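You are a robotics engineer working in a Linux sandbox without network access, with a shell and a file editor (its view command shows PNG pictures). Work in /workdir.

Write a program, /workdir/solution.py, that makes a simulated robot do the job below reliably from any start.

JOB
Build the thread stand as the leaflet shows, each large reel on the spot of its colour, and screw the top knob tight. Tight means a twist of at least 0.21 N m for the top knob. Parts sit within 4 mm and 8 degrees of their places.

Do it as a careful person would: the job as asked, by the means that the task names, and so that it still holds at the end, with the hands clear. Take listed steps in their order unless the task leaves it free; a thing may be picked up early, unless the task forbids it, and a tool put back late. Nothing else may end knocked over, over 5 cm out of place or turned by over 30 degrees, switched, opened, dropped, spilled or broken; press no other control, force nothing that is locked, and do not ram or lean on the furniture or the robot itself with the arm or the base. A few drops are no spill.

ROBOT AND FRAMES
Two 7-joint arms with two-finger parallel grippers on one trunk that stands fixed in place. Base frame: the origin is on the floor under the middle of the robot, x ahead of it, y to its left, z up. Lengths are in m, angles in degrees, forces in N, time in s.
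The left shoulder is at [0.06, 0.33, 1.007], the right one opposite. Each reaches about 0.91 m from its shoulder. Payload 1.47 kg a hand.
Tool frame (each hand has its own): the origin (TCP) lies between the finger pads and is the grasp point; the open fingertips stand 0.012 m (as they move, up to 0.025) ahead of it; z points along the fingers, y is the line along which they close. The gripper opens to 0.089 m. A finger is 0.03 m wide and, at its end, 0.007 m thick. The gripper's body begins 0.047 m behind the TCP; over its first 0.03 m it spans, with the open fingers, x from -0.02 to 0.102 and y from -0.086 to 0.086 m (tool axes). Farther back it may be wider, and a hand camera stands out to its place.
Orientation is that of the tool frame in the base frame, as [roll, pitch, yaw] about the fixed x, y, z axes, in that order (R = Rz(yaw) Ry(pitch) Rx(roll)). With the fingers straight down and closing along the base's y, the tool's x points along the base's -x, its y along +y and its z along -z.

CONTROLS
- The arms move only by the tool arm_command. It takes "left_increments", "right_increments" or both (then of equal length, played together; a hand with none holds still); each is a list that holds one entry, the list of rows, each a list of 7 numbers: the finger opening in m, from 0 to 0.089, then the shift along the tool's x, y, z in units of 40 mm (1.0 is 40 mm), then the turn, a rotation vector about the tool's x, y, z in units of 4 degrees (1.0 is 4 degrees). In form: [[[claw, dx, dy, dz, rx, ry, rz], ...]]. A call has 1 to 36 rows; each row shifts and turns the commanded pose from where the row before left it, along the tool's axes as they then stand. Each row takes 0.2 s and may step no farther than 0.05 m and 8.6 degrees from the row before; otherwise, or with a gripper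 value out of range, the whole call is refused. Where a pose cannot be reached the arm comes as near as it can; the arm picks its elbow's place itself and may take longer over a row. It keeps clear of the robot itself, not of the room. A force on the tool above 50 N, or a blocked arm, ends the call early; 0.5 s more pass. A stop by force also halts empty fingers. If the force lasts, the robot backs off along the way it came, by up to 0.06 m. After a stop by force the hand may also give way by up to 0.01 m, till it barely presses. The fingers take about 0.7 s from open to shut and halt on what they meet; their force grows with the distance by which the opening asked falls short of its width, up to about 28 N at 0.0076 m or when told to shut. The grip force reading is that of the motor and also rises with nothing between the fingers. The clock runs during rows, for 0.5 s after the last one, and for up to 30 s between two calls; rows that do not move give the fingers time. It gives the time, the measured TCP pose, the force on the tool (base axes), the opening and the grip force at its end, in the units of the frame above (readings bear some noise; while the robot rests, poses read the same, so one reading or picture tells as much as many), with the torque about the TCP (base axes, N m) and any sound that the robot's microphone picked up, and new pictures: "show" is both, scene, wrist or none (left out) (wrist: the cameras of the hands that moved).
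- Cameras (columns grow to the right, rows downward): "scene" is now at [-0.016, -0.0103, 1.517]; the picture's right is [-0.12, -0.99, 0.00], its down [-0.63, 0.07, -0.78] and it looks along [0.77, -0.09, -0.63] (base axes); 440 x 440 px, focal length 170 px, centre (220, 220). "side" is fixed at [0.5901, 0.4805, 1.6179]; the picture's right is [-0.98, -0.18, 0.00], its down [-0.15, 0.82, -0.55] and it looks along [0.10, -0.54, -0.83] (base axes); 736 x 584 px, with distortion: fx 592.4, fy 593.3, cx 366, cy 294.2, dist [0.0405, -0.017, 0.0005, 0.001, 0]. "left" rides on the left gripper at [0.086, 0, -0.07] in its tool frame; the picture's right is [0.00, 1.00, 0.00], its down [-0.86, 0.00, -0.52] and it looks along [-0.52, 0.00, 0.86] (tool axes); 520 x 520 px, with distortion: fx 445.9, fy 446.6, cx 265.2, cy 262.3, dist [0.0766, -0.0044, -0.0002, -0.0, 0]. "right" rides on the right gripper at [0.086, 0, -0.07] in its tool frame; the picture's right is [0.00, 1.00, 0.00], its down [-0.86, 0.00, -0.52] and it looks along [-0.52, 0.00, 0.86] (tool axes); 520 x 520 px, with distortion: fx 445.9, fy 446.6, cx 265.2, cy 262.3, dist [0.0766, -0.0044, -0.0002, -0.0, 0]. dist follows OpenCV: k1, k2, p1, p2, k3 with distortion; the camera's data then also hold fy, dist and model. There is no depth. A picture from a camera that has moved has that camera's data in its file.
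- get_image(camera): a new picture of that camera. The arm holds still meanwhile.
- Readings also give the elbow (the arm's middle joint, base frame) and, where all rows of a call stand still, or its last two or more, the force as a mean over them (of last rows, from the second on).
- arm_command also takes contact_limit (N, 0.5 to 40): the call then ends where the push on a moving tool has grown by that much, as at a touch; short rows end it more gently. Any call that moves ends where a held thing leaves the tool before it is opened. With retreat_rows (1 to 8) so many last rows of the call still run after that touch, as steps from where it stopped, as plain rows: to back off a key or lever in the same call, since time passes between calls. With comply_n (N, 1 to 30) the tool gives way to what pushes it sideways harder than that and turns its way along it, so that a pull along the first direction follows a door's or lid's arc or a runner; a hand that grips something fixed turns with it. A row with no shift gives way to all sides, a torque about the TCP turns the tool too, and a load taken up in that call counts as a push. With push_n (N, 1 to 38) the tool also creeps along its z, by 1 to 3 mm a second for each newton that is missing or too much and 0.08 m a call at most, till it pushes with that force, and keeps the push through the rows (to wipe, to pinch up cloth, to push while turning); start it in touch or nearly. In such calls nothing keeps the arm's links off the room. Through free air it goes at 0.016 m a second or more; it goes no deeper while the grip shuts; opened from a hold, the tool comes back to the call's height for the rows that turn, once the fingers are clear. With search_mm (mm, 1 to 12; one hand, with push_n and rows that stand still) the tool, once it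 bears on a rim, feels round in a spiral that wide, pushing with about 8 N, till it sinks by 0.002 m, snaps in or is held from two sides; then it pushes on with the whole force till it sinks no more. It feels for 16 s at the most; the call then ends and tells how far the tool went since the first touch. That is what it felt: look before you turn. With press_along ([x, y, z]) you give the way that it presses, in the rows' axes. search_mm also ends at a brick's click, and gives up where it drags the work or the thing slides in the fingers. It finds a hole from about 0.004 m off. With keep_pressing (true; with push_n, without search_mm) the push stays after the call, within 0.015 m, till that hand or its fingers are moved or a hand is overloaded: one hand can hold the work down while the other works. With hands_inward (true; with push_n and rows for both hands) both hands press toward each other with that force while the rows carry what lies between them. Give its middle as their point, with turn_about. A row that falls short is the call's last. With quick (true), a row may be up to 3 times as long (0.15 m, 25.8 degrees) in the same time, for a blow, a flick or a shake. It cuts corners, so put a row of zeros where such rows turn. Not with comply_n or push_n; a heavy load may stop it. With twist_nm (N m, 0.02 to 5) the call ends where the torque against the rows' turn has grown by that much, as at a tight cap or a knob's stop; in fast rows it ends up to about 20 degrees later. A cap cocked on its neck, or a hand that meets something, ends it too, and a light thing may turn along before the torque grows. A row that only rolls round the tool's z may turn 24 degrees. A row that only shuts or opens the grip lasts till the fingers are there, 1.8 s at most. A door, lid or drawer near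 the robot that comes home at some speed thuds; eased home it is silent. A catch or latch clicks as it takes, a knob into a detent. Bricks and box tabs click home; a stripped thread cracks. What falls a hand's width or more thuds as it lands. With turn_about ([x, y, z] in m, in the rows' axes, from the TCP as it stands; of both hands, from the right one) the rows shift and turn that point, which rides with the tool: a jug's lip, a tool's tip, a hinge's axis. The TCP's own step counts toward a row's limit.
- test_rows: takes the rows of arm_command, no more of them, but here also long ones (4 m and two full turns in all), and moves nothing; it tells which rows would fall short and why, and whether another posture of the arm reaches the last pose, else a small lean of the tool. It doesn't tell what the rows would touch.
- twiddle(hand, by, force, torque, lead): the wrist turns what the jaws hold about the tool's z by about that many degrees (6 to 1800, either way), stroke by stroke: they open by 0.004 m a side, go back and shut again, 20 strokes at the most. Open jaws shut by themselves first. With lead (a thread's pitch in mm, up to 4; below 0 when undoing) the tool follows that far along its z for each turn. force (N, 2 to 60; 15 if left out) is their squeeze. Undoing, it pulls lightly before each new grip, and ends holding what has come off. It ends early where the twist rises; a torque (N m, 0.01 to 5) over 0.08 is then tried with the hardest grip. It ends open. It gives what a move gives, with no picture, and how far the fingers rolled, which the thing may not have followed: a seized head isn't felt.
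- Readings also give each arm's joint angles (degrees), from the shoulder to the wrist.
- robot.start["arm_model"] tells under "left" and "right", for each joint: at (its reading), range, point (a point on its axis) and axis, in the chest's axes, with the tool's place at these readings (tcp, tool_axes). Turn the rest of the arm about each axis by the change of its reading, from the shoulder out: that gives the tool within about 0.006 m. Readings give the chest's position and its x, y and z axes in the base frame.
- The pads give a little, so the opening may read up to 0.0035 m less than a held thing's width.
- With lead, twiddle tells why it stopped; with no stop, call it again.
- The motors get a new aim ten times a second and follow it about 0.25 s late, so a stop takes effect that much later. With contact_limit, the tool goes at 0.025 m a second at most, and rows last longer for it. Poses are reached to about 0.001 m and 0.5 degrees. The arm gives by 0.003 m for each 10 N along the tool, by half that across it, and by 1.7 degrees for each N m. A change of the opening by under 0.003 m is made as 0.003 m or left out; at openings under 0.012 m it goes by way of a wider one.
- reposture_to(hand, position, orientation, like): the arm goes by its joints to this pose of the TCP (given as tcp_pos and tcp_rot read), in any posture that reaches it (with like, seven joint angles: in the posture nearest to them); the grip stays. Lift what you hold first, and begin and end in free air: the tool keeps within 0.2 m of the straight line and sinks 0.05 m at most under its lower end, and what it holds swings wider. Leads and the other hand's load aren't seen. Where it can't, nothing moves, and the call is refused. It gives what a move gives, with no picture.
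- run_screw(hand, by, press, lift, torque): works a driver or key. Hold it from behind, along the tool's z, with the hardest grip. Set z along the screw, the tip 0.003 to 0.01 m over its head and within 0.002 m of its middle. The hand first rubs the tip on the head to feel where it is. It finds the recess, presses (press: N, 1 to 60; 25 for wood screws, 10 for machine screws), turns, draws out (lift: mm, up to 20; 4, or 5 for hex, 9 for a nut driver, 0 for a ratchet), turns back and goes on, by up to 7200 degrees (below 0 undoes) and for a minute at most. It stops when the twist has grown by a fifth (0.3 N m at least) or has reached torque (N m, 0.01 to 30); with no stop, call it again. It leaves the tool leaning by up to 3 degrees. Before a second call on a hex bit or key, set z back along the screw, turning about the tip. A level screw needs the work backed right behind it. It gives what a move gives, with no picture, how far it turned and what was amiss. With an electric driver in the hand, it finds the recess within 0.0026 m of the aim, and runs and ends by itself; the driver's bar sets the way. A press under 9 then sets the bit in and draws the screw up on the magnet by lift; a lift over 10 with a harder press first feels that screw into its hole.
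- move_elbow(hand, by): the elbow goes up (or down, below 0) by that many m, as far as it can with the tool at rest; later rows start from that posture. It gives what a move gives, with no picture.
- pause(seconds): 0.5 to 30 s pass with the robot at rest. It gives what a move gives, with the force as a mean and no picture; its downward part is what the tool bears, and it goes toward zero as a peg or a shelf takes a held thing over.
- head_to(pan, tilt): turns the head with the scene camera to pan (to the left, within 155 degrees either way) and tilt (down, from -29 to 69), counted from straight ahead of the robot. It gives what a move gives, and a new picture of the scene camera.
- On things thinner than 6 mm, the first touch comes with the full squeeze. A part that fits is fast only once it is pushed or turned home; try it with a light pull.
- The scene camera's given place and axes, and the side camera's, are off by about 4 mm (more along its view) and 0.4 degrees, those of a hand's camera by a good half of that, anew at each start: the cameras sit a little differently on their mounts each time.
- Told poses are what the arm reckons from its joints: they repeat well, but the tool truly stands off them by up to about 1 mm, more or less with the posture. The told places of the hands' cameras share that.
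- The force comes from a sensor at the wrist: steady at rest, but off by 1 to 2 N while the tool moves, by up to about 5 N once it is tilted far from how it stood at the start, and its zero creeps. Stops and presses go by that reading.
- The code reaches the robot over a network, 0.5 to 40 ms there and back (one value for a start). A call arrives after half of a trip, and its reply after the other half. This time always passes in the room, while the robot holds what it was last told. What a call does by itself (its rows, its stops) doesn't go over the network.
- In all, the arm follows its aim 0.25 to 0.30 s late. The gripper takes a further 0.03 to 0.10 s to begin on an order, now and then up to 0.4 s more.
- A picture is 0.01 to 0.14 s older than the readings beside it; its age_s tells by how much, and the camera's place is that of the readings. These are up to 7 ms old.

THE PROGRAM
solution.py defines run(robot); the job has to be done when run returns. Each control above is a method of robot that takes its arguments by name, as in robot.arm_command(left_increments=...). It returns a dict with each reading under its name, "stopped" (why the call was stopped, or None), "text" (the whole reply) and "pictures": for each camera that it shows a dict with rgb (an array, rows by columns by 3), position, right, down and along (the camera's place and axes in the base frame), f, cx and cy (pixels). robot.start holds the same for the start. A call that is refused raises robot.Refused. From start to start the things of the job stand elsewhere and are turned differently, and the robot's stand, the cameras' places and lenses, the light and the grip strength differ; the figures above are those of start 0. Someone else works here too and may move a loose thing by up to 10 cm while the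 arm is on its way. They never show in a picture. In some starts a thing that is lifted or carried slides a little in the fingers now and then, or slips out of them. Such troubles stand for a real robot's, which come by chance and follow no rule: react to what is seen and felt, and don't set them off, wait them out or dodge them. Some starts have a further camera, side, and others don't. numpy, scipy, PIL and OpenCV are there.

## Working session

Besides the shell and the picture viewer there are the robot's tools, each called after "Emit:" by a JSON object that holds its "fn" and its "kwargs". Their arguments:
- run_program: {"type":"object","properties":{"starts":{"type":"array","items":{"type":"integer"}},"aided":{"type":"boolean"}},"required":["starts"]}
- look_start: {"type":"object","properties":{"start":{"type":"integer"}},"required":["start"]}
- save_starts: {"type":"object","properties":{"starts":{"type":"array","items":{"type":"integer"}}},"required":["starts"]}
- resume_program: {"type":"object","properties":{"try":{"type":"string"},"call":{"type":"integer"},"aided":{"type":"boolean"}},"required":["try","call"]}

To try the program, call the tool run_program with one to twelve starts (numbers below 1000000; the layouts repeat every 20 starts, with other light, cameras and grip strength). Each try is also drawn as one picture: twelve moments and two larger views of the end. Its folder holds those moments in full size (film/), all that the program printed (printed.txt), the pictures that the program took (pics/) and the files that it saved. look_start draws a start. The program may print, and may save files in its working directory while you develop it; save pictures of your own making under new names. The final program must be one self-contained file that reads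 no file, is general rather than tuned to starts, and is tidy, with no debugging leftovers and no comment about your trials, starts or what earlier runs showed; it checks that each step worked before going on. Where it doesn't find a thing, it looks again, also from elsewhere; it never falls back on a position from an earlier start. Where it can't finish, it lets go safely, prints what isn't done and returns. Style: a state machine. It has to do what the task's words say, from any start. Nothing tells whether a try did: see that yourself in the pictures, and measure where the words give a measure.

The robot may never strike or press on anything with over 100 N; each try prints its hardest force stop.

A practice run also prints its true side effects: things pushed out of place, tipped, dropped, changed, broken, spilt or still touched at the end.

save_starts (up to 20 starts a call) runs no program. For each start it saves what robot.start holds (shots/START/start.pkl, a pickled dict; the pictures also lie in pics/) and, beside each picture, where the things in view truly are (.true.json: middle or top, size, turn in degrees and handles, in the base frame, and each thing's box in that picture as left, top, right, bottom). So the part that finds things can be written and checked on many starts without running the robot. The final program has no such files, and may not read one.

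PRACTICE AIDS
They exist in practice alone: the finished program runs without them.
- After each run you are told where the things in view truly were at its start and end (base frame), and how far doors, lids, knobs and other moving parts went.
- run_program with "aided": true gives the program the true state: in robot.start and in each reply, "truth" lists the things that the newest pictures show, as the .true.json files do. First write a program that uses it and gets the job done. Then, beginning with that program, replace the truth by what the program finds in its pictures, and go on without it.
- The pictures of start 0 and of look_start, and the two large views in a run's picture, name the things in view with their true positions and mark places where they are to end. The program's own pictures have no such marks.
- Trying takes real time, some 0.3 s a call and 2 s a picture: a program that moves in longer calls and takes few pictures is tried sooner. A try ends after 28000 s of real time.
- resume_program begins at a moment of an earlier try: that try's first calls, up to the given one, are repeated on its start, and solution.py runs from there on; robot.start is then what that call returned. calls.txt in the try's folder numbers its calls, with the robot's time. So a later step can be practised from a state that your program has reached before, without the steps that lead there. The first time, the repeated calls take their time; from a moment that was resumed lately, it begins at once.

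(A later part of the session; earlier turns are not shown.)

```bash
cd /workdir && cat src/b_vision.py; cat work/devwrap.py
```

```text
# ---------------------------------------------------------------- seeing

FINGER_OUTLINE = MM * np.array([
    [(12.5, 44.2, 10.6), (-11.5, 44.2, 10.6)], [(-13.85, 44.2, 6), (-13.85, 44.2, -13)],
    [(15.6, 51.8, 8), (15.6, 51.8, 2)], [(15.6, 47.5, 10.55), (15.6, 51.5, 10.55)]])


def fingertip(gap):
    """How far the fingertips stand ahead of the TCP at this opening."""
    return 25 * MM - 44 * MM * (1 - np.sqrt(1 - ((gap / 2 - 12 * MM) / (44 * MM)) ** 2))


def finger_shape(gap):
    """Both fingers, a little larger than life, as they hide things from the hand's camera."""
    tip, solids = fingertip(gap), []
    for side in (-1, 1):
        solids += block(tip - 70 * MM, tip + 3 * MM, 18.5 * MM, 10 * MM, 'finger', (0, side * (gap / 2 + 7.5 * MM)))
        solids += block(tip - 70 * MM, tip - 33 * MM, 17 * MM, 14 * MM, 'finger', (0, side * (gap / 2 + 22 * MM)))
    return Shape(solids)


def tint(rgb):
    """Colours in a form that depends little on the light."""
    total = rgb.sum(-1, keepdims=True) + 3
    return np.concatenate([rgb / total, 0.12 * np.log(total)], -1)


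@dataclass
class Edges:
    """The edge points of a shape that a picture should show."""
    points: np.ndarray
    normals: np.ndarray
    change: np.ndarray
    weight: np.ndarray
    bare: np.ndarray


@dataclass
class Fit:
    """A pose; the share of its visible edges that the picture bears out, in all and in the direction where that
    is least; their number; and how much of the shape is in view."""
    pose: Pose
    score: float = 0.0
    least: float = 0.0
    support: int = 0
    in_view: float = 0.0

    @property
    def evidence(self):
        return self.support * (1 - 0.45 / max(self.score, 0.01))


class View:
    """One picture of a hand's camera, with the pose of that hand."""

    def __init__(self, picture, tool, gap, mount):
        self.tool, self.fingers = tool, finger_shape(gap)
        self.eye = np.array(picture['position'], float) + tool.R @ mount
        u, _, vt = np.linalg.svd(np.array([picture['right'], picture['down'], picture['along']], float))
        self.axes = u @ vt
        self.focal = np.array([picture['f'], picture.get('fy', picture['f'])], float)
        self.centre = np.array([picture['cx'], picture['cy']], float)
        self.k1, self.k2 = picture.get('dist', (0.0, 0.0))[:2]
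        self.image = cv2.GaussianBlur(np.asarray(picture['rgb'], np.float32), (0, 0), 0.7)
        self.size = np.array(self.image.shape[1::-1])
        self.slopes = self.gradients(self.image)

    def project(self, points):
        q = (np.asarray(points, float) - self.eye) @ self.axes.T
        n = q[..., :2] / np.maximum(q[..., 2:], 1e-3)
        r2 = np.minimum((n * n).sum(-1, keepdims=True), 2)
        return n * (1 + self.k1 * r2 + self.k2 * r2 * r2) * self.focal + self.centre

    def rays(self, pixels):
        n = seen = (np.asarray(pixels, float) - self.centre) / self.focal
        for _ in range(4):
            r2 = np.minimum((n * n).sum(-1, keepdims=True), 2)
            n = seen / (1 + self.k1 * r2 + self.k2 * r2 * r2)
        return unit(np.concatenate([n, np.ones_like(n[..., :1])], -1) @ self.axes)

    def on_plane(self, pixels, z):
        rays = self.rays(pixels)
        return self.eye + rays * (z - self.eye[2]) / np.minimum(rays[..., 2:], -0.2)

    def inside(self, pixels, border=3):
        return ((pixels > border) & (pixels < self.size - 1 - border)).all(-1)

    def scale(self, point):
        """Metres to the pixel at this point."""
        return length(point - self.eye) / self.focal[0]

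    @staticmethod
    def gradients(image):
        return [cv2.Sobel(image, cv2.CV_32F, dx, 1 - dx, scale=1 / 8) for dx in (1, 0)]

    @staticmethod
    def sample(image, pixels):
        grid = np.asarray(pixels, np.float32).reshape(len(pixels), -1, 2)
        return cv2.remap(image, grid, None, cv2.INTER_LINEAR).reshape(*pixels.shape[:-1], -1)

    def across(self, pose, points, tangents):
        """The pixels of these points of an outline, and the directions across it in the picture."""
        pixels = self.project(pose.carry(points))
        return pixels, unit(self.project(pose.carry(points + 1e-4 * tangents)) - pixels)[:, ::-1] * (1, -1)

    def render(self, pixels, things):
        """Depth, material and rough colour at these pixels, and the index of the thing there (-1 for none)."""
        rays = self.rays(pixels)
        depth, owner = np.full(len(rays), np.inf), np.full(len(rays), -1)
        material, light = np.zeros(len(rays), int), np.ones(len(rays))
        for i, (shape, pose) in enumerate([(t.shape, t.pose) for t in things] + [(self.fingers, self.tool)]):
            toward = pose.carry(shape.middle) - self.eye
            near = np.flatnonzero(toward @ toward - (rays @ toward) ** 2 < shape.bound ** 2)
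            if len(near):
                d, m, normal, in_bore = shape.cast((self.eye - pose.p) @ pose.R, rays[near] @ pose.R)
                front = d < depth[near]
                at = near[front]
                depth[at], material[at], owner[at] = d[front], m[front], i
                light[at] = (np.clip(0.48 + 0.56 * normal @ pose.R[2], 0.3, 1) * np.where(in_bore, 0.6, 1))[front]
        return depth, material, PALETTE[material] * light[:, None], owner

    def edges(self, thing, others, spacing):
        """The edges of thing that are not hidden, and their share of those that it would show alone."""
        pose, scale = thing.pose, self.scale(thing.middle)
        points, tangents = thing.shape.outline((self.eye - pose.p) @ pose.R, spacing * scale)
        pixels, normals = self.across(pose, points, tangents)
        distance = np.linalg.norm(pose.carry(points) - self.eye, axis=1)

        def shown(which, things):
            probes = np.concatenate([pixels[which] + side * normals[which] for side in (-0.7, 0.7)])
            depth, material, colour, owner = (a.reshape(2, len(which), *a.shape[1:]) for a in self.render(probes, things))
            own = (owner == 0) & (np.abs(depth - distance[which]) < 25 * scale + 2 * MM)
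            clear = (depth > distance[which] - 2 * scale - 0.5 * MM).any(0) & (own | (depth > distance[which])).all(0)
            change = colour[1] - colour[0]
            keep = own.any(0) & clear & (np.linalg.norm(change, axis=1) > 35)
            return which[keep], change[keep], ((owner < 0) | (material == MATERIALS.index('bronze'))).any(0)[keep]

        alone = shown(np.arange(len(points)), [thing])[0]
        which, change, bare = shown(alone[self.inside(pixels[alone])], [thing, *others])
        weight = np.clip(np.linalg.norm(change, axis=1) / 120, 0.3, 1)
        return Edges(points[which], normals[which], unit(change), weight, bare), len(which) / max(len(alone), 1)

    def strength(self, edges, pixels):
        """How steeply the colour changes across each edge in the way expected, at several pixels for each."""
        right, down = (self.sample(slope, pixels) for slope in self.slopes)
        nx, ny = edges.normals.T[:, :, None, None]
        across, along = right * nx + down * ny, down * nx - right * ny
        signed = (across * edges.change[:, None]).sum(-1)
        signed = np.maximum(signed, 0.5 * np.linalg.norm(across, axis=-1) * edges.bare[:, None])
        return np.maximum(signed - 0.7 * np.linalg.norm(along, axis=-1), 0)

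    def slide(self, thing, others, reach, yaw):
        """The pose of thing after the sideways shift within reach, and the turn within yaw, that suit the picture."""
        edges, _ = self.edges(thing, others, 5)
        if len(edges.points) < 8:
            return thing.pose

        def merit(pixels):
            strength = self.strength(edges, pixels)
            return edges.weight @ (strength / (strength + 8))

        world = thing.pose.carry(edges.points)
        anchor, pixels = np.median(world, axis=0), self.project(world)
        radius = min(reach / self.scale(anchor) + 1, 150)
        steps = np.arange(-np.ceil(radius / 1.5), np.ceil(radius / 1.5) + 1) * 1.5
        shifts = np.stack(np.meshgrid(steps, steps), -1).reshape(-1, 2)
        shifts = shifts[np.linalg.norm(shifts, axis=1) <= radius]
        moves = self.on_plane(self.project(anchor) + shifts, anchor[2]) - anchor
        flow = np.stack([self.project(world + MM * d) - pixels for d in np.eye(3)[:2]], 1) / MM
        merits = np.concatenate([merit(pixels[:, None] + some[:, :2] @ flow)
                                 for some in np.array_split(moves, len(moves) // 1000 + 1)])
        pose = thing.pose.shifted(moves[np.argmax(merits * (1 - 0.1 * np.linalg.norm(shifts, axis=1) / radius))])
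        if thing.shape.period or 45 < thing.tilt < 135:
            shares, middle = np.linspace(-1, 1, 21), pose.carry(thing.shape.middle)
            poses = [Pose(middle, turn('z', share * yaw)) @ pose.shifted(-middle) for share in shares]
            merits = merit(np.stack([self.project(p.carry(edges.points)) for p in poses], 1))
            pose = poses[np.argmax(merits * (1 - 0.1 * np.abs(shares)))]
        return pose

    def offsets(self, edges, pose, window):
        """How far, in pixels, the nearest strong edge lies from each point, and its strength."""
        steps = np.arange(-window - 0.5, window + 0.6, 0.5)
        pixels = self.project(pose.carry(edges.points))
        strength = self.strength(edges, pixels[:, None] + steps[:, None] * edges.normals[:, None])
        before, here, after = strength[:, :-2], strength[:, 1:-1], strength[:, 2:]
        peaks = np.where((here >= before) & (here > after), here, 0)
        best = np.arange(len(pixels)), (np.sqrt(peaks) / (1 + (steps[1:-1] / window) ** 2)).argmax(1)
        bend = np.maximum(2 * here[best] - before[best] - after[best], 1e-6)
        return steps[1:-1][best[1]] + np.clip(0.25 * (after[best] - before[best]) / bend, -0.5, 0.5), peaks[best]

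    def fit(self, thing, others, reach, leeway, windows=(4, 2.5, 1.5)):
        """Fits thing to the picture; leeway says how far it may be off in height (m), tilt and yaw (degrees)."""
        height, tilt, yaw = leeway
        prior = 1 / np.array([0.02, 0.02, height, *np.radians([tilt, tilt, yaw])]) ** 2
        trial = Thing(thing.kind, self.slide(thing, others, reach, yaw) if reach else thing.pose)
        moved, pivot = np.zeros(6), UP * thing.shape.height
        for window in windows:
            edges, in_view = self.edges(trial, others, 4)
            if len(edges.points) < 12:
                return Fit(thing.pose)
            offset, strength = self.offsets(edges, trial.pose, window)
            world, centre = trial.pose.carry(edges.points), trial.pose.carry(pivot)
            pixels = self.project(world)
            push = np.stack([((self.project(world + 1e-5 * d) - pixels) * edges.normals).sum(1) for d in np.eye(3)], 1) / 1e-5
            jacobian = np.c_[push, np.cross(world - centre, push)]
            step = np.zeros(6)
            for spread in np.linspace(window / 2, window / 4, 4):
                weight = edges.weight * strength / (strength + 8) / (1 + ((offset - jacobian @ step) / spread) ** 2) ** 2
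                step = np.linalg.solve(jacobian.T * weight @ jacobian + np.diag(prior), jacobian.T * weight @ offset - prior * moved)
            moved += step
            R = Rotation.from_rotvec(step[3:]).as_matrix() @ trial.pose.R
            trial.pose = Pose(centre + step[:3] - R @ pivot, R)
        good = (strength > 3) & (np.abs(offset - jacobian @ step) < 0.9 + 0.15 * MM / self.scale(centre))
        facing = edges.weight * (polar(1, np.arange(0, 180, 30)) @ edges.normals.T) ** 4 + 1e-9
        return Fit(trial.pose, float(np.average(good, weights=edges.weight)), float(min(facing @ good / facing.sum(1))),
                   int(good.sum()), in_view)

    def discolour(self, thing, others):
        """How far the colours by which thing is known are from those in the picture."""
        steps = np.linspace(-1, 1, 32) * thing.shape.bound / self.scale(thing.middle)
        pixels = self.project(thing.middle) + np.stack(np.meshgrid(steps, steps), -1).reshape(-1, 2)
        pixels = pixels[self.inside(pixels)]
        _, material, colour, owner = self.render(pixels, [thing, *others])
        telling = (owner == 0) & np.isin(material, thing.shape.tell)
        if telling.sum() < 5:
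            return 0.1
        seen = self.sample(self.image, pixels[telling])
        return float(np.median(np.linalg.norm(tint(seen) - tint(colour[telling]), axis=1)))

    def is_flipped(self, thing, others):
        """Whether the part is the other way up than thing; a reel tells that by the label on its top."""
        shape, toward = thing.shape, self.eye - thing.middle
        if thing.kind not in REELS:
            turned_over, as_is = (self.fit(t, others, 3 * MM, (2 * MM, 2, 5)) for t in (thing.flipped(), thing))
            return turned_over.evidence > 1.2 * as_is.evidence + 10
        top_shows = toward @ thing.pose.axis > 0
        end = UP * shape.top * top_shows
        if abs(unit(self.eye - thing.pose.carry(end)) @ thing.pose.axis) < 0.25:
            return False
        ring = np.c_[polar(1, np.arange(0, 360, 10)), np.zeros(36)]
        pixels = [self.project(thing.pose.carry(end + r * ring)) for r in (0.6 * shape.radius, shape.radius - 1.4 * MM)]
        inner, rim = (np.median(tint(self.sample(self.image, p))[:, :3], axis=0) for p in pixels)
        return (length(inner - rim) > 0.03) != top_shows

    def mount_error(self):
        """How far the camera sits off its told place, by the wide open fingers; None if they don't show well."""
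        points = np.concatenate([np.linspace(a, b, 8) for a, b in FINGER_OUTLINE])
        tangents = np.repeat(unit(FINGER_OUTLINE[:, 1] - FINGER_OUTLINE[:, 0]), 8, axis=0)
        points, tangents = (np.r_[a, a * (1, -1, 1)] for a in (points, tangents))
        pixels, normals = self.across(self.tool, points, tangents)
        on_finger = self.project(self.tool.carry(np.sign(points) * (0, 46 * MM, 0) + (0, 0, 3 * MM)))
        normals *= np.sign(((pixels - on_finger) * normals).sum(1, keepdims=True))
        edges = Edges(points, normals, unit(np.ones_like(points)), np.ones(len(points)), np.zeros(len(points)))
        best = np.zeros(3)
        for step, count in ((0.6 * MM, 14), (0.2 * MM, 4), (0.05 * MM, 4)):
            errors = best + step * np.array(list(itertools.product(range(-count, count + 1), repeat=3)))
            strength = self.strength(edges, self.project(self.tool.carry(points[:, None] - errors)))
            choice = (strength / (strength + 8)).sum(0).argmax()
            best = errors[choice]
        return best if (strength[:, choice] > 2).mean() > 0.7 else None


class Finder:
    """Looks for parts anywhere in a view."""
    UPRIGHT = [np.eye(3)]
    INVERTED = [turn('x', 180)]
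    LYING = [turn('z', yaw) @ turn('y', 90) for yaw in range(0, 180, 15)]

    def __init__(self, view):
        self.view, self.maps = view, {}

    def edge_map(self, z):
        """The picture's edges as laid on the plane at z: the cells' places and size, and the edges' doubled angles."""
        if z not in self.maps:
            view = self.view
            centre = view.on_plane(view.centre, z)
            cell = max(view.scale(centre), 0.6 * MM)
            corners = view.on_plane(np.array([(0, 0), (0, 1), (1, 0), (1, 1)]) * view.size, z)
            low, high = np.maximum(corners.min(0), centre - 330 * cell), np.minimum(corners.max(0), centre + 330 * cell)
            places = np.stack(np.meshgrid(np.arange(low[0], high[0], cell), np.arange(low[1], high[1], cell)), -1)
            pixels = view.project(np.dstack([places, np.full(places.shape[:2], z)]))
            gx, gy = view.gradients(view.sample(view.image, pixels))
            power = (gx * gx + gy * gy).sum(-1)
            weight = view.inside(pixels) / (power + 30)
            doubled = [cv2.GaussianBlur(a.sum(-1) * weight, (0, 0), 1) for a in (gy * gy - gx * gx, -2 * gx * gy)]
            self.maps = {z: (places, cell, doubled)}
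        return self.maps[z]

    def likely(self, kind, level, R):
        """How well the outline of the part, resting at this level, matches at each place."""
        thing = Thing.resting(kind, (0, 0), level, R)
        shape, pose = thing.shape, thing.pose
        lying = abs(R[2, 2]) < 0.5
        z = thing.middle[2] if lying else level + (shape.face if R[2, 2] > 0 else shape.top)
        places, cell, doubled = self.edge_map(round(z, 3))
        points, tangents = shape.outline(10 * R[2], cell)
        points, tangents = pose.carry(points), tangents @ R.T
        near = np.abs(points[:, 2] - z) < (0.8 * shape.radius if lying else 4 * MM)
        cells = np.round(points[near, :2] / cell).astype(int)
        half, (tx, ty) = np.abs(cells).max(), tangents[near, :2].T
        match = 0
        for image, values in zip(doubled, (tx * tx - ty * ty, 2 * tx * ty)):
            kernel = np.zeros((2 * half + 1, 2 * half + 1))
            np.add.at(kernel, (cells[:, 1] + half, cells[:, 0] + half), values / len(values))
            match = match + cv2.filter2D(image, -1, kernel, borderType=cv2.BORDER_CONSTANT)
        peaks = (match == cv2.dilate(match, np.ones((9, 9)))) & (match > 0.12)
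        return [(m, xy, level, R) for m, xy in zip(match[peaks], places[peaks])]

    def guesses(self, kind, levels, postures, known, allowed, count):
        """The most likely poses of the part in room that is not yet taken."""
        peaks = [peak for level in levels for R in postures for peak in self.likely(kind, level, R)]
        found = []
        for _, xy, level, R in sorted(peaks, key=lambda peak: -peak[0])[:400]:
            thing = Thing.resting(kind, xy, level, R)
            repeated = any(length(thing.middle - other.middle) < 10 * MM for other in found)
            if allowed(xy) and not repeated and not any(thing.overlaps(other) for other in known):
                found.append(thing)
                if len(found) == count:
                    break
        return found

    def prove(self, guess, known, leeway):
        """The guess fitted to the picture, with its evidence; None if the picture doesn't bear it out."""
        view, kinds = self.view, SPOT_COLOURS if guess.kind in SPOT_COLOURS else [guess.kind]
        guess = min((Thing(kind, guess.pose) for kind in kinds), key=lambda thing: view.discolour(thing, known))
        for reach in (10 * MM, 4 * MM):
            guess.pose = view.fit(guess, known, reach, leeway, (3,)).pose
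        trials = [guess, guess.flipped()] if 45 < guess.tilt < 135 else [guess]
        if guess.shape.period:
            def merit(thing):
                return view.fit(thing, known, 0, leeway, (4,)).score - view.discolour(thing, known)
            turns = [turn('z', yaw) @ guess.pose.R for yaw in range(0, guess.shape.period, 6)]
            trials = [max((Thing(guess.kind, Pose(guess.pose.p, R)) for R in turns), key=merit)]
        fit = max((view.fit(thing, known, 0, leeway) for thing in trials), key=lambda fit: fit.evidence)
        thing = Thing(guess.kind, fit.pose)
        if fit.score > 0.6 and fit.least > 0.35 and fit.in_view > 0.45 and view.discolour(thing, known) < 0.17:
            return fit.evidence, thing
        return None

    def find(self, wanted, levels, postures, known, leeway, allowed=lambda xy: True):
        """Those of the wanted kinds of parts that rest in one of these postures on one of these levels."""
        wanted, proofs, found = list(wanted), [], []
        alike = [SPOT_COLOURS[0] if kind in SPOT_COLOURS else kind for kind in wanted]
        for kind in dict.fromkeys(alike):
            count = alike.count(kind) + (2 if SHAPES[kind].period else 6)
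            proofs += [self.prove(guess, known, leeway)
                       for guess in self.guesses(kind, levels, postures, known, allowed, count)]
        for _, thing in sorted(filter(None, proofs), key=lambda proof: -proof[0]):
            if thing.kind in wanted and not any(thing.overlaps(other) for other in [*known, *found]):
                wanted.remove(thing.kind)
                found.append(thing)
        return found


# ================= DEV WRAPPER =================
import pickle, time, traceback, os
SAVE = True


def desc(t):
    return '%s(%.1f,%.1f,%.1f;t%.1f y%.0f)' % (t.kind, t.pose.p[0] * 1e3, t.pose.p[1] * 1e3, t.pose.p[2] * 1e3, t.tilt, t.pose.yaw if t.tilt < 45 else bearing(t.pose.axis))


class Logged:
    def __init__(self, robot):
        self._r, self.start, self.Refused = robot, robot.start, robot.Refused
        self.f = open('log.txt', 'w'); self.n = 0; self.t = robot.start['t']; self.job = None; self.state = ''; self.cpu = time.process_time()

    def log(self, *a):
        print(*a, file=self.f, flush=True)

    def __getattr__(self, name):
        fn = getattr(self._r, name)

        def call(**k):
            cpu = time.process_time() - self.cpu
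            w = time.time()
            try:
                r = fn(**k)
            except self.Refused as e:
                self.log('   REFUSED', name, str(e)[:300]); raise
            finally:
                self.cpu = time.process_time()
            self.n += 1
            w = time.time() - w
            if name == 'get_image':
                side = k['camera']
                self.log('   #%d pic %s cpu%.1f' % (self.n, side, cpu))
                if SAVE and self.job:
                    arm = [a for a in self.job.arms if a.side == side][0]
                    pic = dict(r['pictures'][side]); pic['png'] = cv2.imencode('.png', np.asarray(pic.pop('rgb')))[1]
                    pickle.dump({'pic': pic, 'read': {a: b for a, b in arm.reading.items() if a != 'pictures' and a != 'arm_model'},
                                 'side': side, 'mount': np.median(arm.mount_errors or [np.zeros(3)], axis=0), 'state': self.state,
                                 'things': [(t.kind, t.pose.p, t.pose.R, t.seat and t.seat.name, t is arm.held) for t in self.job.scene.things]},
                                open('p%04d_%s.pkl' % (self.n, self.state), 'wb'))
            elif name == 'test_rows':
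                if 'fall short' in r['text']:
                    self.log('   #%d test_rows: %s' % (self.n, r['text'][:400]))
            else:
                side = k.get('hand') or ('left' if 'left_increments' in k else 'right')
                rows = k.get(side + '_increments', [[]])[0]
                opts = {a: b for a, b in k.items() if 'increments' not in a and a not in ('hand', 'press_along', 'position', 'orientation', 'like')}
                self.t = r['t']
                f = lambda key, m=1, d=0: ','.join('%.*f' % (d, x * m) for x in r[side + '_' + key])
                self.log('   #%d t%.0f cpu%.1f w%.0f %s %s n%d %s -> p(%s) r(%s) gap%.1f F(%s) T(%s) J(%s) %s' % (
                    self.n, r['t'], cpu, w, name[:7], side[0], len(rows), opts or '', f('tcp_pos', 1e3, 1), f('tcp_rot', 1, 1), r[side + '_finger_gap'] * 1e3,
                    f('ft_force', 1, 1), f('ft_torque', 1, 2), f('joint angles'), 'STOP ' + r['stopped'] if r['stopped'] else ''))
                extra = [l for l in r['text'].split('\n') if not l.startswith(('t:', 'left_', 'right_', 'chest', 'head', 'stopped')) and l.strip()]
                if extra:
                    self.log('      | ' + ' | '.join(extra)[:500])
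            return r
        return call


def instrument(robot, job):
    robot.job = job
    for name in [n for n in STATES if hasattr(job, n)]:
        def wrapped(fn=getattr(job, name), name=name):
            m = job.move
            robot.state = name
            robot.log('== %s t%.0f %s' % (name, robot.t, '' if not m else '%s %s pitch%.0f -> %s %s' % (m.arm.side, desc(m.thing), m.pitch, m.goal.seat.name if m.goal.seat else '', desc(m.goal))))
            try:
                return fn()
            except Setback as e:
                robot.log('   SETBACK', e); raise
        setattr(job, name, wrapped)
    plain = View.fit

    def fit(self, thing, others, reach, leeway, windows=(4, 2.5, 1.5)):
        r = plain(self, thing, others, reach, leeway, windows)
        if len(windows) == 3 and robot.state not in ('survey', 'find_base') and (thing.kind in ('base', 'stud') or job.move and thing.kind == job.move.thing.kind or r.score < 0.55 or thing.seat):
            robot.log('      fit %s -> %s s%.2f n%d v%.2f' % (desc(thing), desc(Thing('', r.pose)), r.score, r.support, r.in_view))
        return r
    View.fit = fit


STATES = ('prepare find_base find_stand survey examine choose approach grasp draw carry align lower screw release recover inspect finish '
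          'start_thread tighten test_knob push_home seat_knob regrip').split()


def run(robot):
    robot = Logged(robot)
    job = Job(robot)
    instrument(robot, job)
    try:
        (globals().get('dev_run') or Job.run)(job)
    except Exception:
        robot.log(traceback.format_exc()); print(traceback.format_exc()[-900:])
    robot.log('END t%.0f' % robot.t, [desc(t) for t in job.scene.things])
    print('END t%.0f calls %d' % (robot.t, robot.n))
```

```bash
cd /workdir && cat work/sh.py work/pl.py work/lg.py; python3 work/pl.py 009_start21 tier | cut -c1-230 | head -70
```

```text
# sh.py cols size run:n[:d] ...   (d = draw the believed things)
import sys; sys.path.insert(0,'/workdir/work')
from dev import *
ims=[]
for a in sys.argv[3:]:
    p=a.split(':'); v=loadp(p[0],int(p[1])); im=draw(v,v.things if len(p)>2 else [])
    cv2.putText(im,a+' '+v.state,(10,40),0,1.2,(0,255,255),2); ims.append(im)
sheet(ims,int(sys.argv[1]),size=int(sys.argv[2]))
# pl.py run kind [index]: the log of one placement, from carry to release
import sys,re
run,kind=sys.argv[1:3]; idx=int(sys.argv[3]) if len(sys.argv)>3 else 0
L=open('/workdir/runs/%s/log.txt'%run).read().split('\n'); st=[i for i,l in enumerate(L) if l.startswith('== align') and ' %s('%kind in l.split('pitch')[0]]
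i=st[idx]; print(L[i][9:])
for l in L[i+1:]:
    if l.startswith('== choose') or l.startswith('== recover'): break
    if l.startswith('=='): print(l.split(' pitch')[0], l.split(' ')[-2] if 'lower' in l else ''); continue
    l=re.sub(r"\| (left|right) joints allow a turn about the tool's z of: \[[^\]]*\] ?",'',l).strip()
    l=re.sub(r't\d+ cpu\S+ w\d+ arm_com \w ','',l); l=re.sub(r' T\([^)]*\) J\([^)]*\)','',l); l=re.sub(r'\{.contact.*?\}','c',l); l=re.sub(r"\{'push_n.*?\}",'SEARCH',l)
    l=re.sub(r'stopped in row (\d+) \(\w+ hand\): ',r'r\1 ',l); l=re.sub(r'; the commanded pose.*','',l).replace('the force on the tool changed by as much as was asked','touch').replace('| the right tool went since the first touch','went').replace('| the left tool went since the first touch','went')
    if l: print(' ',l[:230])
import sys,re
# lg.py run_dir_glob from to [flags f=fits]
f=sys.argv[1]; a=int(sys.argv[2]); b=int(sys.argv[3]); fits='f' in sys.argv[4:]; J='j' in sys.argv[4:]
import glob
f=glob.glob('/workdir/runs/%s/log.txt'%f)[0] if not f.startswith('/') else f
n=0
for l in open(f):
    m=re.match(r'\s+#(\d+)',l)
    if m: n=int(m.group(1))
    if not a<=n<=b: continue
    l=re.sub(r"\| (left|right) joints allow a turn about the tool's z of: \[[^\]]*\] ?",'',l).rstrip()
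    if not l.strip() or (l.startswith('      fit') and not fits): continue
    l=re.sub(r'cpu\S+ w\d+ ','',l).replace('arm_com ','').replace("{'contact_limit': ",'{c')
    if not J: l=re.sub(r' T\([^)]*\) J\([^)]*\)','',l)
    l=re.sub(r'stopped in row (\d+) \(\w+ hand\): ',r'r\1 ',l); l=re.sub(r'; the commanded pose.*','',l).replace('the force on the tool changed by as much as was asked','touch')
    print(l.strip()[:330])
t277 right tier(663.6,-64.0,957.3;t0.5 y-0) pitch47 -> upper tier tier(664.3,-63.6,849.6;t0.0 y-0)
  #192 pic right cpu0.0
  fit tier(663.6,-64.0,957.3;t0.5 y-0) -> (663.9,-63.3,957.2;t0.7 y-0) s0.86 n274 v0.77
  fit stud(664.3,-63.6,750.6;t0.0 y-0) -> (664.4,-63.8,750.6;t0.0 y-0) s1.00 n26 v1.00
  #193 n2  -> p(657.1,-63.9,1005.5) r(179.8,-46.7,0.6) gap33.6 F(-1.1,0.4,-1.2)
  #194 n2  -> p(655.7,-65.0,1004.9) r(179.8,-46.7,0.1) gap33.6 F(-0.8,0.5,-0.9)
== lower t279 right tier(664.1,-64.2,958.4;t0.7 y-0) tier(664.4,-63.8,849.6;t0.0
  #195 n23 c -> p(655.4,-64.8,903.0) r(179.8,-46.4,0.0) gap33.2 F(-1.2,0.4,0.8) STOP r23 touch
  #196 n2 SEARCH -> p(656.0,-64.4,902.7) r(179.8,-46.5,-0.7) gap33.2 F(-1.6,-0.6,5.2)
  went: [0.0005, 0.0003, -0.0002]
  #197 n3 c -> p(656.0,-64.6,902.7) r(179.8,-46.5,-0.2) gap33.2 F(-0.6,-0.2,0.9) STOP r3 touch
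  #198 n2 SEARCH -> p(654.5,-65.0,902.1) r(-179.9,-47.7,0.7) gap33.2 F(-4.0,-2.7,7.0)
  went: [-0.0014, -0.0008, -0.0005]
  #199 n3 c -> p(654.7,-64.8,902.2) r(-179.8,-47.5,-0.3) gap33.2 F(-2.9,-0.8,2.3) STOP r3 touch
  #200 n2 SEARCH -> p(652.2,-65.1,901.6) r(179.9,-47.6,-1.3) gap33.2 F(-2.1,-1.7,4.0)
  went: [-0.0027, -0.0004, -0.0005]
  #201 n2 c -> p(652.0,-65.1,901.6) r(179.9,-47.8,-0.6) gap33.2 F(-1.5,-1.0,1.9) STOP r2 touch
  #202 n2 SEARCH -> p(650.5,-66.7,901.5) r(-179.6,-47.9,-0.4) gap33.2 F(-2.2,-0.3,2.5) STOP r2 it sank and bears again, or is held from two sides
  went: [-0.0018, -0.0015, -0.0002]
  SETBACK the tier does not go down to its place
```

```bash
cd /workdir && cat work/mock.py
```

```text
"""Rough stand-in for the robot: python3 work/mock.py seed [slip=0.1] [shuffle=1] [mover=0.05] [slide=0.1]"""
import sys, os, glob, pickle, time, types
seed = int(sys.argv[1]); OPT = dict(a.split('=') for a in sys.argv[2:]); opt = lambda k, d=0: float(OPT.get(k, d))
os.makedirs('/tmp/mock/%d' % seed, exist_ok=True); os.chdir('/tmp/mock/%d' % seed)
for f in glob.glob('*'): os.remove(f)
src = ''.join(open(f).read() for f in sorted(glob.glob('/workdir/src/*.py'))) + open('/workdir/work/devwrap.py').read() + (open('/workdir/work/' + OPT['extra']).read() if 'extra' in OPT else '')
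open('S.py', 'w').write(src); sys.path.insert(0, os.getcwd())
import S
from S import *
cv2.setNumThreads(1)
S.SAVE = bool(opt('save'))
rng = np.random.default_rng(seed); Z0 = 0.7487
class Refused(Exception): pass
exec(open('/workdir/work/kin.py').read().split('import re\n')[1].split('def calls')[0])
class Mock:
    Refused = Refused
    def __init__(s):
        L = [('base', .8, -.05), ('red', .625, .205), ('yellow', .71, .13), ('green', .625, .13), ('blue', .71, .28), ('black', .71, .205), ('column', .765, -.37), ('tier', .73, -.255), ('cushion', .685, -.385), ('knob', .625, .28)] + [('small', .605, -.205 - .06 * i) for i in range(4)]
        s.things = [Thing(k, Pose(np.array([x, y, Z0]))) for k, x, y in L]; s.base = s.things[0]
        if opt('shuffle'):
            s.base.pose = Pose(s.base.pose.p + np.r_[rng.uniform(-.03, .01), rng.uniform(-.03, .03), 0], turn('z', rng.uniform(-180, 180)))
            for t in s.things[1:]:
                s.shove(t, 0.04); t.pose.R = turn('z', rng.uniform(-180, 180))
        s.t = 0; s.aim = {'left': Pose(np.array([.43, .16, 1.06]), turn('y', 180)), 'right': Pose(np.array([.38, -.11, 1.1]), turn('y', 180))}
        s.err = {h: np.zeros(3) for h in s.aim}
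        s.gap = {h: .0888 for h in s.aim}; s.held = {h: None for h in s.aim}; s.grip = {}
        s.mount = {h: rng.normal(0, 1, 3) * (1.5e-3, 1.1e-3, 2.4e-3) for h in s.aim}
        s.bias = {h: rng.normal(0, 0.5e-3, 3) for h in s.aim}
        s.q = {h: C[h].at.copy() for h in s.aim}; s.worst = []
        s.turns = 0; s.threaded = False
        s.start = s.reply(); s.start['arm_model'] = st['arm_model']; s.events = []
    def note(s, *a):
        m = 'MOCK t%.0f ' % s.t + ' '.join(map(str, a))
        if not s.events or s.events[-1].split()[2:5] != m.split()[2:5]: print(m)
        s.events.append(m)
    def on_board(s, xy, m=0): return .56 + m < xy[0] < .92 - m and -.49 + m < xy[1] < .39 - m
    def shove(s, t, far):
        for _ in range(200):
            d = np.r_[polar(rng.uniform(far / 3, far), rng.uniform(0, 360)), 0]
            xy = (t.middle + d)[:2]
            if s.on_board(xy, t.shape.radius) and all(length(xy - o.middle[:2]) > t.shape.bound + o.shape.radius + .008 for o in s.things if o is not t and not o.seat):
                for o in ([t] + [o for o in s.things if o.seat] if t is s.base else [t]): o.pose = o.pose.shifted(d)
                return
    def true(s, h): return s.aim[h].shifted(s.err[h] + s.bias[h])
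    def reply(s, stopped=None, text=''):
        r = {'t': s.t, 'stopped': stopped, 'text': text, 'chest position': [0, 0, 1.007], 'pictures': {}}
        for h in s.aim:
            r[h + '_tcp_pos'] = list(np.round(s.aim[h].p + s.err[h], 4)); r[h + '_tcp_rot'] = list(np.round(Rotation.from_matrix(s.aim[h].R).as_euler('xyz', degrees=True), 1))
            r[h + '_finger_gap'] = s.gap[h]; r[h + '_ft_force'] = [0, 0, 0]; r[h + '_ft_torque'] = [0, 0, .33 * (s.threaded and s.gap[h] < .03)]; r[h + '_joint angles'] = list(s.q[h]); r[h + '_elbow'] = [0.2, 0, 1.25]; r[h + '_grip_force'] = 0
        return r
    def reach(s, h, P):
        sh = np.array([.06, .33 if h == 'left' else -.33, 1.007]); b = P.p - .247 * P.axis; i = sh - b
        return length(b + .076 * unit(i - (i @ P.axis) * P.axis) - sh) < .649
    def reposture_to(s, hand, position, orientation, like):
        s.aim[hand] = Pose(np.array(position), Rotation.from_euler('xyz', orientation, degrees=True).as_matrix()); s.t += 3
        q = np.array(like, float); A = C[hand].fk(q)[0]; B = s.aim[hand]; rv = Rotation.from_matrix(B.R @ A.R.T).as_rotvec()
        if not s.reach(hand, B): raise Refused('reach')
        s.q[hand] = C[hand].track(q, [Pose(A.p + (B.p - A.p) * k / 6, Rotation.from_rotvec(rv * k / 6).as_matrix() @ A.R) for k in range(1, 7)])
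        return s.reply()
    def step(s, P, row): return P @ Pose(np.array(row[1:4]) * .04, Rotation.from_rotvec(np.array(row[4:]) * 4, degrees=True).as_matrix())
    def test_rows(s, **k):
        h = 'left' if 'left_increments' in k else 'right'; P = s.aim[h]
        for row in k[h + '_increments'][0]:
            P = s.step(P, row)
            if not s.reach(h, P): return {'text': 'row would fall short'}
        return {'text': 'every row is in reach'}
    def targets(s, t):
        """(xy, tip z, seat z, play, seat) of pegs and the post"""
        out = []
        tier = next((o for o in s.things if o.kind == 'tier' and o is not t), None)
        for seat in sum(LEAFLET[:1] + LEAFLET[3:4], []):
            c = s.base if seat.carrier == 'base' else tier
            if c and not any(o.seat is seat for o in s.things if o is not t):
                p = c.pose.carry(seat.at); out.append((p[:2], c.pose.p[2] + seat.tip, p[2], 2.6e-3, seat))
        top = max([Z0 + BASE_TOP] + [o.pose.p[2] + o.shape.height for o in s.things if o.seat and o.seat.on_post and o is not t])
        seat = next((q for q in sum(LEAFLET, []) if q.on_post and q.kind == t.kind), LEAFLET[1][0])
        out.append((s.base.pose.p[:2], Z0 + STUD_TOP - (.004 if t.kind == 'knob' else 0), top, {'tier': .9e-3, 'knob': 1.2e-3}.get(t.kind, 1.5e-3), seat))
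        return out
    def support(s, t):
        """the z of t's lowest point at rest, and the target that it is on"""
        low = t.middle[2] - abs(t.pose.axis[2]) * t.shape.middle[2] - np.sqrt(max(0, 1 - t.pose.axis[2] ** 2)) * t.shape.radius * (t.tilt > 10)
        xy = t.pose.p[:2] if t.tilt < 10 else t.middle[:2]
        if t.tilt < 10:
            for tg in s.targets(t):
                if length(xy - tg[0]) < tg[3] or (getattr(t, 'on', None) is tg[4] and low < tg[1]):
                    t.on = tg[4] if low < tg[1] else None
                    return low, (tg[1] if t.kind == 'knob' and not s.threaded else tg[2]), tg
        t.on = None
        z = Z0 if s.on_board(xy) else Z0 - .009 if xy[0] > .53 else 0
        for o in s.things:
            if o is not t:
                for x, y, top, r in o.pillars():
                    if length(xy - (x, y)) < r + t.shape.radius - .001: z = max(z, top)
        return low, z, None
    def hand_hits(s, h):
        P = s.true(h); B = hand_balls(s.gap[h]); C = P.carry(B[:, :3]); R = B[:, 3] - 1e-3
        if (C[:, 2] - R < Z0).any(): return 'board'
        for o in s.things:
            if o is s.held[h] or length((o.middle - P.p)[:2]) > .4: continue
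            for x, y, top, r in o.pillars():
                d = np.hypot(np.maximum(np.hypot(C[:, 0] - x, C[:, 1] - y) - r + (2.6e-3 if o is s.base and r < .01 else 0), 0), np.maximum(C[:, 2] - top, 0))
                if (d < R - (o.tilt > 10) * 4e-3).any(): return o.kind
        o = 'left' if h == 'right' else 'right'; B2 = hand_balls(s.gap[o]); C2 = s.true(o).carry(B2[:, :3])
        if (np.linalg.norm(C[:, None] - C2, axis=-1) < R[:, None] + B2[:, 3]).any(): return 'other hand'
    def settle(s, t, fell=False):
        low, z, tg = s.support(t)
        if tg and not (fell and low > tg[1] + .01):
            yaw = s.base.pose.yaw + round((t.pose.yaw - s.base.pose.yaw) / 90) * 90 if t.kind == 'tier' else t.pose.yaw
            t.pose = Pose(np.r_[tg[0], z], turn('z', yaw)); t.seat = tg[4]; return
        xy = t.middle[:2]
        if low - z < .015 and abs(z - Z0) < .01 or z == 0 or t.kind in ('tier', 'cushion', 'knob'):
            R = turn('z', t.pose.yaw) if t.tilt < 30 else turn('z', bearing(t.pose.axis)) @ turn('y', 90) if t.tilt < 150 else turn('x', 180)
            t.pose = Thing.resting(t.kind, xy, Z0, R).pose
            if z != Z0: s.shove(t, .12)
        else:
            t.pose = Thing.resting(t.kind, xy, Z0, turn('z', rng.uniform(0, 360)) @ turn('y', 90)).pose; s.shove(t, .12 if z > Z0 else .05)
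        if low - z > .006 or z != Z0: s.note('dropped', desc(t))
    def fingers(s, h, want):
        t = s.held[h]
        if t and want > s.gap[h] + .001:
            s.held[h] = None
            if t is not s.base and not t.seat: s.settle(t)
        elif t: return
        elif want < s.gap[h] - .002:
            P = s.true(h); pad = P.carry(UP * .01)
            for t in sorted(s.things, key=lambda t: t.kind != 'knob'):
                a = t.pose.axis; near = t.pose.p + a * np.clip((pad - t.pose.p) @ a, 0, t.shape.top if t is s.base else t.shape.height); q = (near - pad) @ P.R
                if abs(q[0]) < .022 and abs(q[2]) < .026 and abs(q[1]) < s.gap[h] / 2 and want < t.shape.grip and not (t is s.base and any(o.seat and o.seat.on_post for o in s.things)):
                    if t is not s.base and not t.seat: t.pose = t.pose.shifted(-q[1] * P.R[:, 1])
                    s.held[h] = t; s.grip[h] = P.inverse() @ t.pose; s.gap[h] = t.shape.grip - .001; s.t += .5
                    s.fate = rng.uniform(0, .4) if rng.random() < opt('slip') and t is not s.base else 9; s.slide = rng.uniform(0, .2) if rng.random() < opt('slide') else 9
                    return
        s.gap[h] = min(want, .0888)
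    def put(s, h, P):
        old = s.aim[h]; s.aim[h] = P; t = s.held[h]
        if t is s.base or t and t.seat:
            for o in s.things:
                if o is s.base or o.seat: o.pose = o.pose.shifted((P.p - old.p) * (1, 1, 0))
        elif t: t.pose = s.true(h) @ s.grip[h]
    def arm_command(s, twist_nm=None, comply_n=None, turn_about=None, contact_limit=None, push_n=None, search_mm=None, press_along=None, show=None, **k):
        h = 'left' if 'left_increments' in k else 'right'; rows = k[h + '_increments'][0]; stopped = None
        if not 1 <= len(rows) <= 36: raise Refused('rows')
        for r in rows:
            if length(r[1:4]) * .04 > .05 or (length(r[4:]) * 4 > 8.6 and length(r[4:6]) > 1e-6) or not 0 <= r[0] <= .089: raise Refused('row too long %s' % r)
        if not any(s.held.values()) and len(rows) > 5 and rng.random() < opt('mover'):
            t = rng.choice([o for o in s.things if not o.seat and (o is not s.base or opt('movebase'))]); s.shove(t, .1); s.note('moved', desc(t))
        if search_mm:
            t = s.held[h]; s.t += 8; s.note('search')
            for tg in s.targets(t) if t else []:
                d = tg[0] - t.pose.p[:2]
                if length(d) < search_mm * 1e-3 + tg[3]: s.put(h, s.aim[h].shifted(np.r_[d, -.004 * (t.kind != 'knob')]))
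            return s.reply('it sank and bears again')
        for r in rows:
            s.fingers(h, r[0]); A = s.aim[h]; B = s.step(A, r); d = length(B.p - A.p)
            s.t += max(.2, d / .025) if contact_limit else .2
            if not s.reach(h, B): s.note('fell short'); stopped = 'fell short'; break
            n = max(1, int(d / (.001 if contact_limit else .01)))
            q = C[h].track(s.q[h], [s.step(A, np.array(r) * k / 3) for k in (1, 2, 3)]); dq = np.abs(q - s.q[h]).max(); s.q[h] = q
            if dq > 25: s.note('FASTJOINT', h, s.held[h] and s.held[h].kind, '%.0f' % dq, np.round(q))
            if ((q < C[h].range[:, 0] + 15) | (q > C[h].range[:, 1] - 15)).any(): s.note('LIMIT', h, s.held[h] and s.held[h].kind, np.round(q))
            for i in range(1, n + 1):
                s.put(h, s.step(A, np.array(r) * i / n) if i < n else B); t = s.held[h]
                hit = s.hand_hits(h) if d > 0 or length(r[4:]) > 0 else None
                if t and t is not s.base and not t.seat and d > 0:
                    low, z, _ = s.support(t)
                    if low < z - (.0003 if contact_limit else .002): hit = hit or 'seat'
                    s.fate -= d / n; s.slide -= d / n
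                    if s.slide < 0 and low > z + .008:
                        s.slide = 9; s.note('slid', t.kind); c = Pose(UP * .01); s.grip[h] = (c @ Pose(np.zeros(3), turn('y', rng.normal(0, 4))) @ c.inverse() @ s.grip[h]).shifted(-rng.uniform(0, .004) * s.aim[h].R[2])
                    if s.fate < 0 and not contact_limit:
                        s.note('slip', t.kind); s.held[h] = None; s.gap[h] = 0.0; s.settle(t, True); stopped = 'the held thing left the tool'; break
                if hit and contact_limit:
                    if hit != 'seat': s.note('touch', hit)
                    stopped = 'the force on the tool changed by as much as was asked'; break
                if hit: s.note('COLLISION', h, hit, t and t.kind)
            if stopped: break
        if any(length(r[1:4]) > 0 for r in rows):
            s.err[h] = rng.normal(0, .00025, 3); s.put(h, s.aim[h])
        s.t += .5
        return s.reply(stopped)
    def twiddle(s, hand, by, force=15, torque=None, lead=0):
        t = s.held[hand] or next(o for o in s.things if o.kind == 'knob'); s.t += 20
        low, z, tg = s.support(t)
        s.held[hand] = None; s.gap[hand] = .036
        if not tg: s.settle(t); return s.reply(None, 'rolled')
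        s.threaded = True; s.aim[hand] = s.aim[hand].shifted(UP * (tg[2] - low)); s.settle(t)
        return s.reply('the twist rose', 'the twist rose')
    def pause(s, seconds): s.t += seconds; return s.reply()
    def get_image(s, camera):
        h = camera; axes = np.array([[0, 1, 0], [-.857, 0, -.515], [-.515, 0, .857]])
        def cam(P): return dict(zip(('right', 'down', 'along'), axes @ P.R.T), position=P.carry([.086, 0, -.07]), f=445.9, fy=446.6, cx=265.2, cy=262.3, dist=[.0766, -.0044, 0, 0, 0], rgb=np.zeros((520, 520, 3)))
        v = View(cam(s.true(h)), s.true(h), s.gap[h], s.mount[h]); g = s.gap[h]; tip = fingertip(g)
        v.fingers = Shape(sum([block(tip - .07, tip - .0014, .0137, .0037, 'finger', (0, sd * (g / 2 + .0035))) + block(tip - .07, tip - .033, .014, .010, 'finger', (0, sd * (g / 2 + .017))) for sd in (-1, 1)], []))
        px = np.stack(np.meshgrid(np.arange(520.), np.arange(520.)), -1).reshape(-1, 2); px = px + rng.uniform(-.45, .45, px.shape)
        _, _, col, own = v.render(px, s.things); q = v.on_plane(px, Z0)
        felt = (q[:, 0] > .56) & (q[:, 0] < .92) & (q[:, 1] > -.49) & (q[:, 1] < .39)
        col = np.where((own < 0)[:, None], np.where(felt[:, None], COLOURS['felt'], (170, 115, 65)), col).reshape(520, 520, 3)
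        im = np.clip(cv2.GaussianBlur(col.astype(np.float32), (0, 0), .7) + rng.normal(0, 2, col.shape), 0, 255).astype(np.uint8)
        return {'pictures': {h: dict(cam(s.aim[h].shifted(s.err[h])), rgb=im)}}
m = Mock(); w = time.time()
run(m)
ok = all(t.seat and t.seat.kind == t.kind for t in m.things[1:])
print('RESULT seed', seed, 'OK' if ok else 'FAIL ' + ' '.join(desc(t) for t in m.things[1:] if not t.seat), 'wall %.0f' % (time.time() - w))
```

```bash
cd /workdir && python3 work/lg.py 009_start21 140 192 f | grep -v "^fit base" | cut -c1-200 | tail -62; python3 work/sh.py 2 700 009_start21:192:d 009_start17:231:d
```

```text
fit blue(724.0,-18.9,834.6;t0.2 y-14) -> (723.8,-19.1,834.9;t0.2 y-14) s0.92 n181 v1.00
#150 t214 l n2  -> p(721.7,-10.0,886.5) r(179.9,-47.3,-59.7) gap33.6 F(0.2,-0.3,-0.3)
== lower t214 left blue(725.2,-16.6,834.3;t0.2 y-14) pitch47 -> blue reel blue(724.9,-16.7,774.6;t0.0 y0)
#151 t217 l n13 {c4} -> p(721.5,-10.7,823.0) r(180.0,-47.3,-59.7) gap33.6 F(0.2,-0.4,-0.2)
== release t217 left blue(725.0,-17.2,770.8;t0.2 y-14) pitch47 -> blue reel blue(724.9,-16.7,774.6;t0.0 y0)
#152 t218 l n2  -> p(721.8,-9.7,822.5) r(180.0,-47.2,-59.7) gap45.6 F(0.2,-0.3,0.1)
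#154 t220 l n3  -> p(721.3,-9.8,868.1) r(-179.9,-47.4,-60.2) gap45.6 F(0.2,-0.2,-0.2)
#155 pic left cpu0.0
fit blue(724.4,-17.0,774.6;t0.0 y1) -> (725.1,-17.2,772.5;t0.0 y1) s0.92 n232 v0.97
== choose t220 left blue(725.1,-17.2,774.6;t0.0 y1) pitch47 -> blue reel blue(724.9,-16.7,774.6;t0.0 y0)
== approach t220 right column(766.6,-368.8,750.5;t0.5 y0) pitch47 -> column column(663.4,-62.3,774.6;t0.0 y1)
#157 t222 l n8  -> p(720.4,-8.9,1030.2) r(-179.9,-47.5,-60.2) gap45.6 F(0.2,-0.2,-0.2)
#158 t225 repostu l n0  -> p(450.9,449.6,1100.6) r(179.9,-31.0,-0.1) gap45.6 F(0.3,-0.1,-0.2)
#159 t227 repostu r n0  -> p(758.6,-368.5,1031.1) r(179.9,-47.2,0.3) gap48.0 F(-0.9,0.3,0.1)
#160 t228 r n2  -> p(758.6,-368.4,1030.9) r(179.9,-47.3,0.2) gap42.0 F(-0.9,0.4,0.6)
#161 t229 r n3  -> p(758.4,-368.4,1030.8) r(179.8,-47.7,-0.2) gap42.0 F(-0.8,0.4,0.9)
#163 t231 r n7  -> p(759.3,-369.3,872.9) r(-179.7,-47.7,-0.6) gap42.0 F(-0.9,0.1,1.1)
#164 pic right cpu0.0
fit column(766.6,-368.8,750.5;t0.5 y0) -> (765.0,-371.4,750.7;t0.5 y0) s0.90 n102 v1.00
fit column(764.5,-371.8,825.7;t179.5 y42) -> (764.5,-371.8,825.7;t179.5 y43) s0.90 n101 v1.00
fit column(765.0,-371.4,750.7;t0.5 y0) -> (765.0,-371.4,750.7;t0.5 y0) s0.90 n101 v1.00
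== grasp t231 right column(765.0,-371.4,750.7;t0.5 y0) pitch47 -> column column(663.4,-62.3,774.6;t0.0 y1)
#165 t232 r n2  -> p(757.2,-371.2,873.1) r(-179.7,-47.2,-0.1) gap42.0 F(-0.8,0.2,1.0)
#166 t235 r n10 {c4} -> p(757.2,-371.0,823.9) r(-179.7,-47.2,-0.1) gap42.0 F(-0.8,0.4,0.8)
#167 t236 r n2  -> p(757.1,-371.0,823.4) r(-179.7,-47.1,-0.1) gap30.0 F(-0.9,0.3,0.8)
== carry t236 right column(765.0,-370.6,750.7;t0.5 y0) pitch47 -> column column(663.4,-62.3,774.6;t0.0 y1)
#169 t244 r n32  -> p(657.7,-65.7,1030.2) r(179.8,-47.0,29.8) gap29.6 F(-1.0,-0.2,0.3)
== align t244 right column(664.5,-61.9,957.5;t0.3 y30) pitch47 -> column column(663.4,-62.3,774.6;t0.0 y1)
#170 pic right cpu0.0
fit column(664.5,-61.9,957.5;t0.3 y30) -> (663.8,-62.0,958.1;t0.5 y30) s0.88 n115 v1.00
fit stud(664.7,-61.7,750.6;t0.0 y-0) -> (664.3,-63.9,750.6;t0.0 y-0) s1.00 n26 v1.00
#171 t245 r n2  -> p(658.8,-67.5,1030.4) r(-179.9,-46.7,29.5) gap29.6 F(-0.8,0.0,0.2)
== lower t245 right column(664.5,-63.7,958.3;t0.3 y30) pitch47 -> column column(664.3,-63.9,774.6;t0.0 y-0)
#172 t252 r n36 {c4} -> p(658.9,-67.5,852.4) r(-180.0,-46.6,29.6) gap29.6 F(-0.9,0.0,0.5)
#173 t254 r n2 {c4} -> p(658.6,-67.6,846.1) r(-180.0,-46.6,29.6) gap29.6 F(-1.2,0.0,1.0) STOP r2 touch
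== release t254 right column(664.2,-64.0,774.0;t0.2 y30) pitch47 -> column column(664.3,-63.9,774.6;t0.0 y-0)
#174 t255 r n2  -> p(658.6,-67.6,846.1) r(-180.0,-46.6,29.6) gap41.6 F(-1.1,-0.1,0.7)
#176 t256 r n3  -> p(658.5,-67.6,896.0) r(-180.0,-46.6,29.6) gap41.6 F(-1.4,0.0,0.4)
#177 pic right cpu0.0
fit column(664.3,-63.6,774.6;t0.0 y-0) -> (664.1,-64.2,773.0;t0.0 y-0) s0.87 n41 v0.40
== choose t256 right column(664.1,-64.2,774.6;t0.0 y-0) pitch47 -> column column(664.3,-63.9,774.6;t0.0 y-0)
== approach t256 right tier(728.6,-252.4,750.9;t0.2 y-1) pitch47 -> upper tier tier(664.3,-63.6,849.6;t0.0 y-0)
#179 t258 r n7  -> p(658.9,-67.4,1030.6) r(-179.8,-46.7,29.5) gap41.6 F(-1.0,-0.2,0.6)
#180 t260 repostu r n0  -> p(721.5,-252.8,1031.5) r(-179.7,-47.2,-0.1) gap41.6 F(-0.7,0.1,1.0)
#181 t261 r n2  -> p(721.4,-252.7,1031.1) r(-179.7,-47.2,-0.1) gap44.8 F(-0.9,0.3,1.0)
#182 t262 r n3  -> p(721.3,-251.9,1030.8) r(179.6,-47.2,0.4) gap44.8 F(-0.7,0.1,0.5)
#184 t264 r n8  -> p(720.6,-252.9,836.4) r(179.6,-47.2,0.4) gap44.8 F(-1.0,-0.1,0.6)
#185 pic right cpu0.0
fit tier(728.6,-252.4,750.9;t0.2 y-1) -> (730.7,-256.5,751.5;t0.4 y-1) s0.87 n145 v0.66
fit tier(730.6,-256.8,797.5;t179.6 y68) -> (730.6,-256.3,796.1;t179.7 y18) s0.22 n28 v0.85
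fit tier(730.7,-256.5,751.5;t0.4 y-1) -> (730.8,-256.4,751.2;t0.7 y-1) s0.87 n145 v0.66
== grasp t264 right tier(730.7,-256.5,751.5;t0.4 y-1) pitch47 -> upper tier tier(664.3,-63.6,849.6;t0.0 y-0)
#186 t266 r n2  -> p(723.1,-256.3,836.5) r(179.6,-47.2,0.3) gap44.8 F(-0.9,0.3,0.7)
#187 t268 r n8 {c4} -> p(722.4,-256.6,798.1) r(179.6,-47.0,0.1) gap44.8 F(-1.0,0.3,1.0)
#188 t269 r n2  -> p(722.3,-256.3,797.9) r(179.6,-47.0,0.1) gap33.6 F(-1.2,-0.1,1.0)
== carry t269 right tier(730.7,-256.3,751.5;t0.4 y-1) pitch47 -> upper tier tier(664.3,-63.6,849.6;t0.0 y-0)
#190 t276 r n29  -> p(655.4,-63.9,1004.2) r(179.8,-46.7,0.1) gap33.6 F(-0.7,0.2,-1.0)
#191 t277 r n2  -> p(655.5,-64.1,1003.7) r(179.8,-46.7,0.1) gap33.6 F(-0.5,0.2,-1.1)
== align t277 right tier(663.6,-64.0,957.3;t0.5 y-0) pitch47 -> upper tier tier(664.3,-63.6,849.6;t0.0 y-0)
#192 pic right cpu0.0
fit tier(663.6,-64.0,957.3;t0.5 y-0) -> (663.9,-63.3,957.2;t0.7 y-0) s0.86 n274 v0.77
fit stud(664.3,-63.6,750.6;t0.0 y-0) -> (664.4,-63.8,750.6;t0.0 y-0) s1.00 n26 v1.00
```

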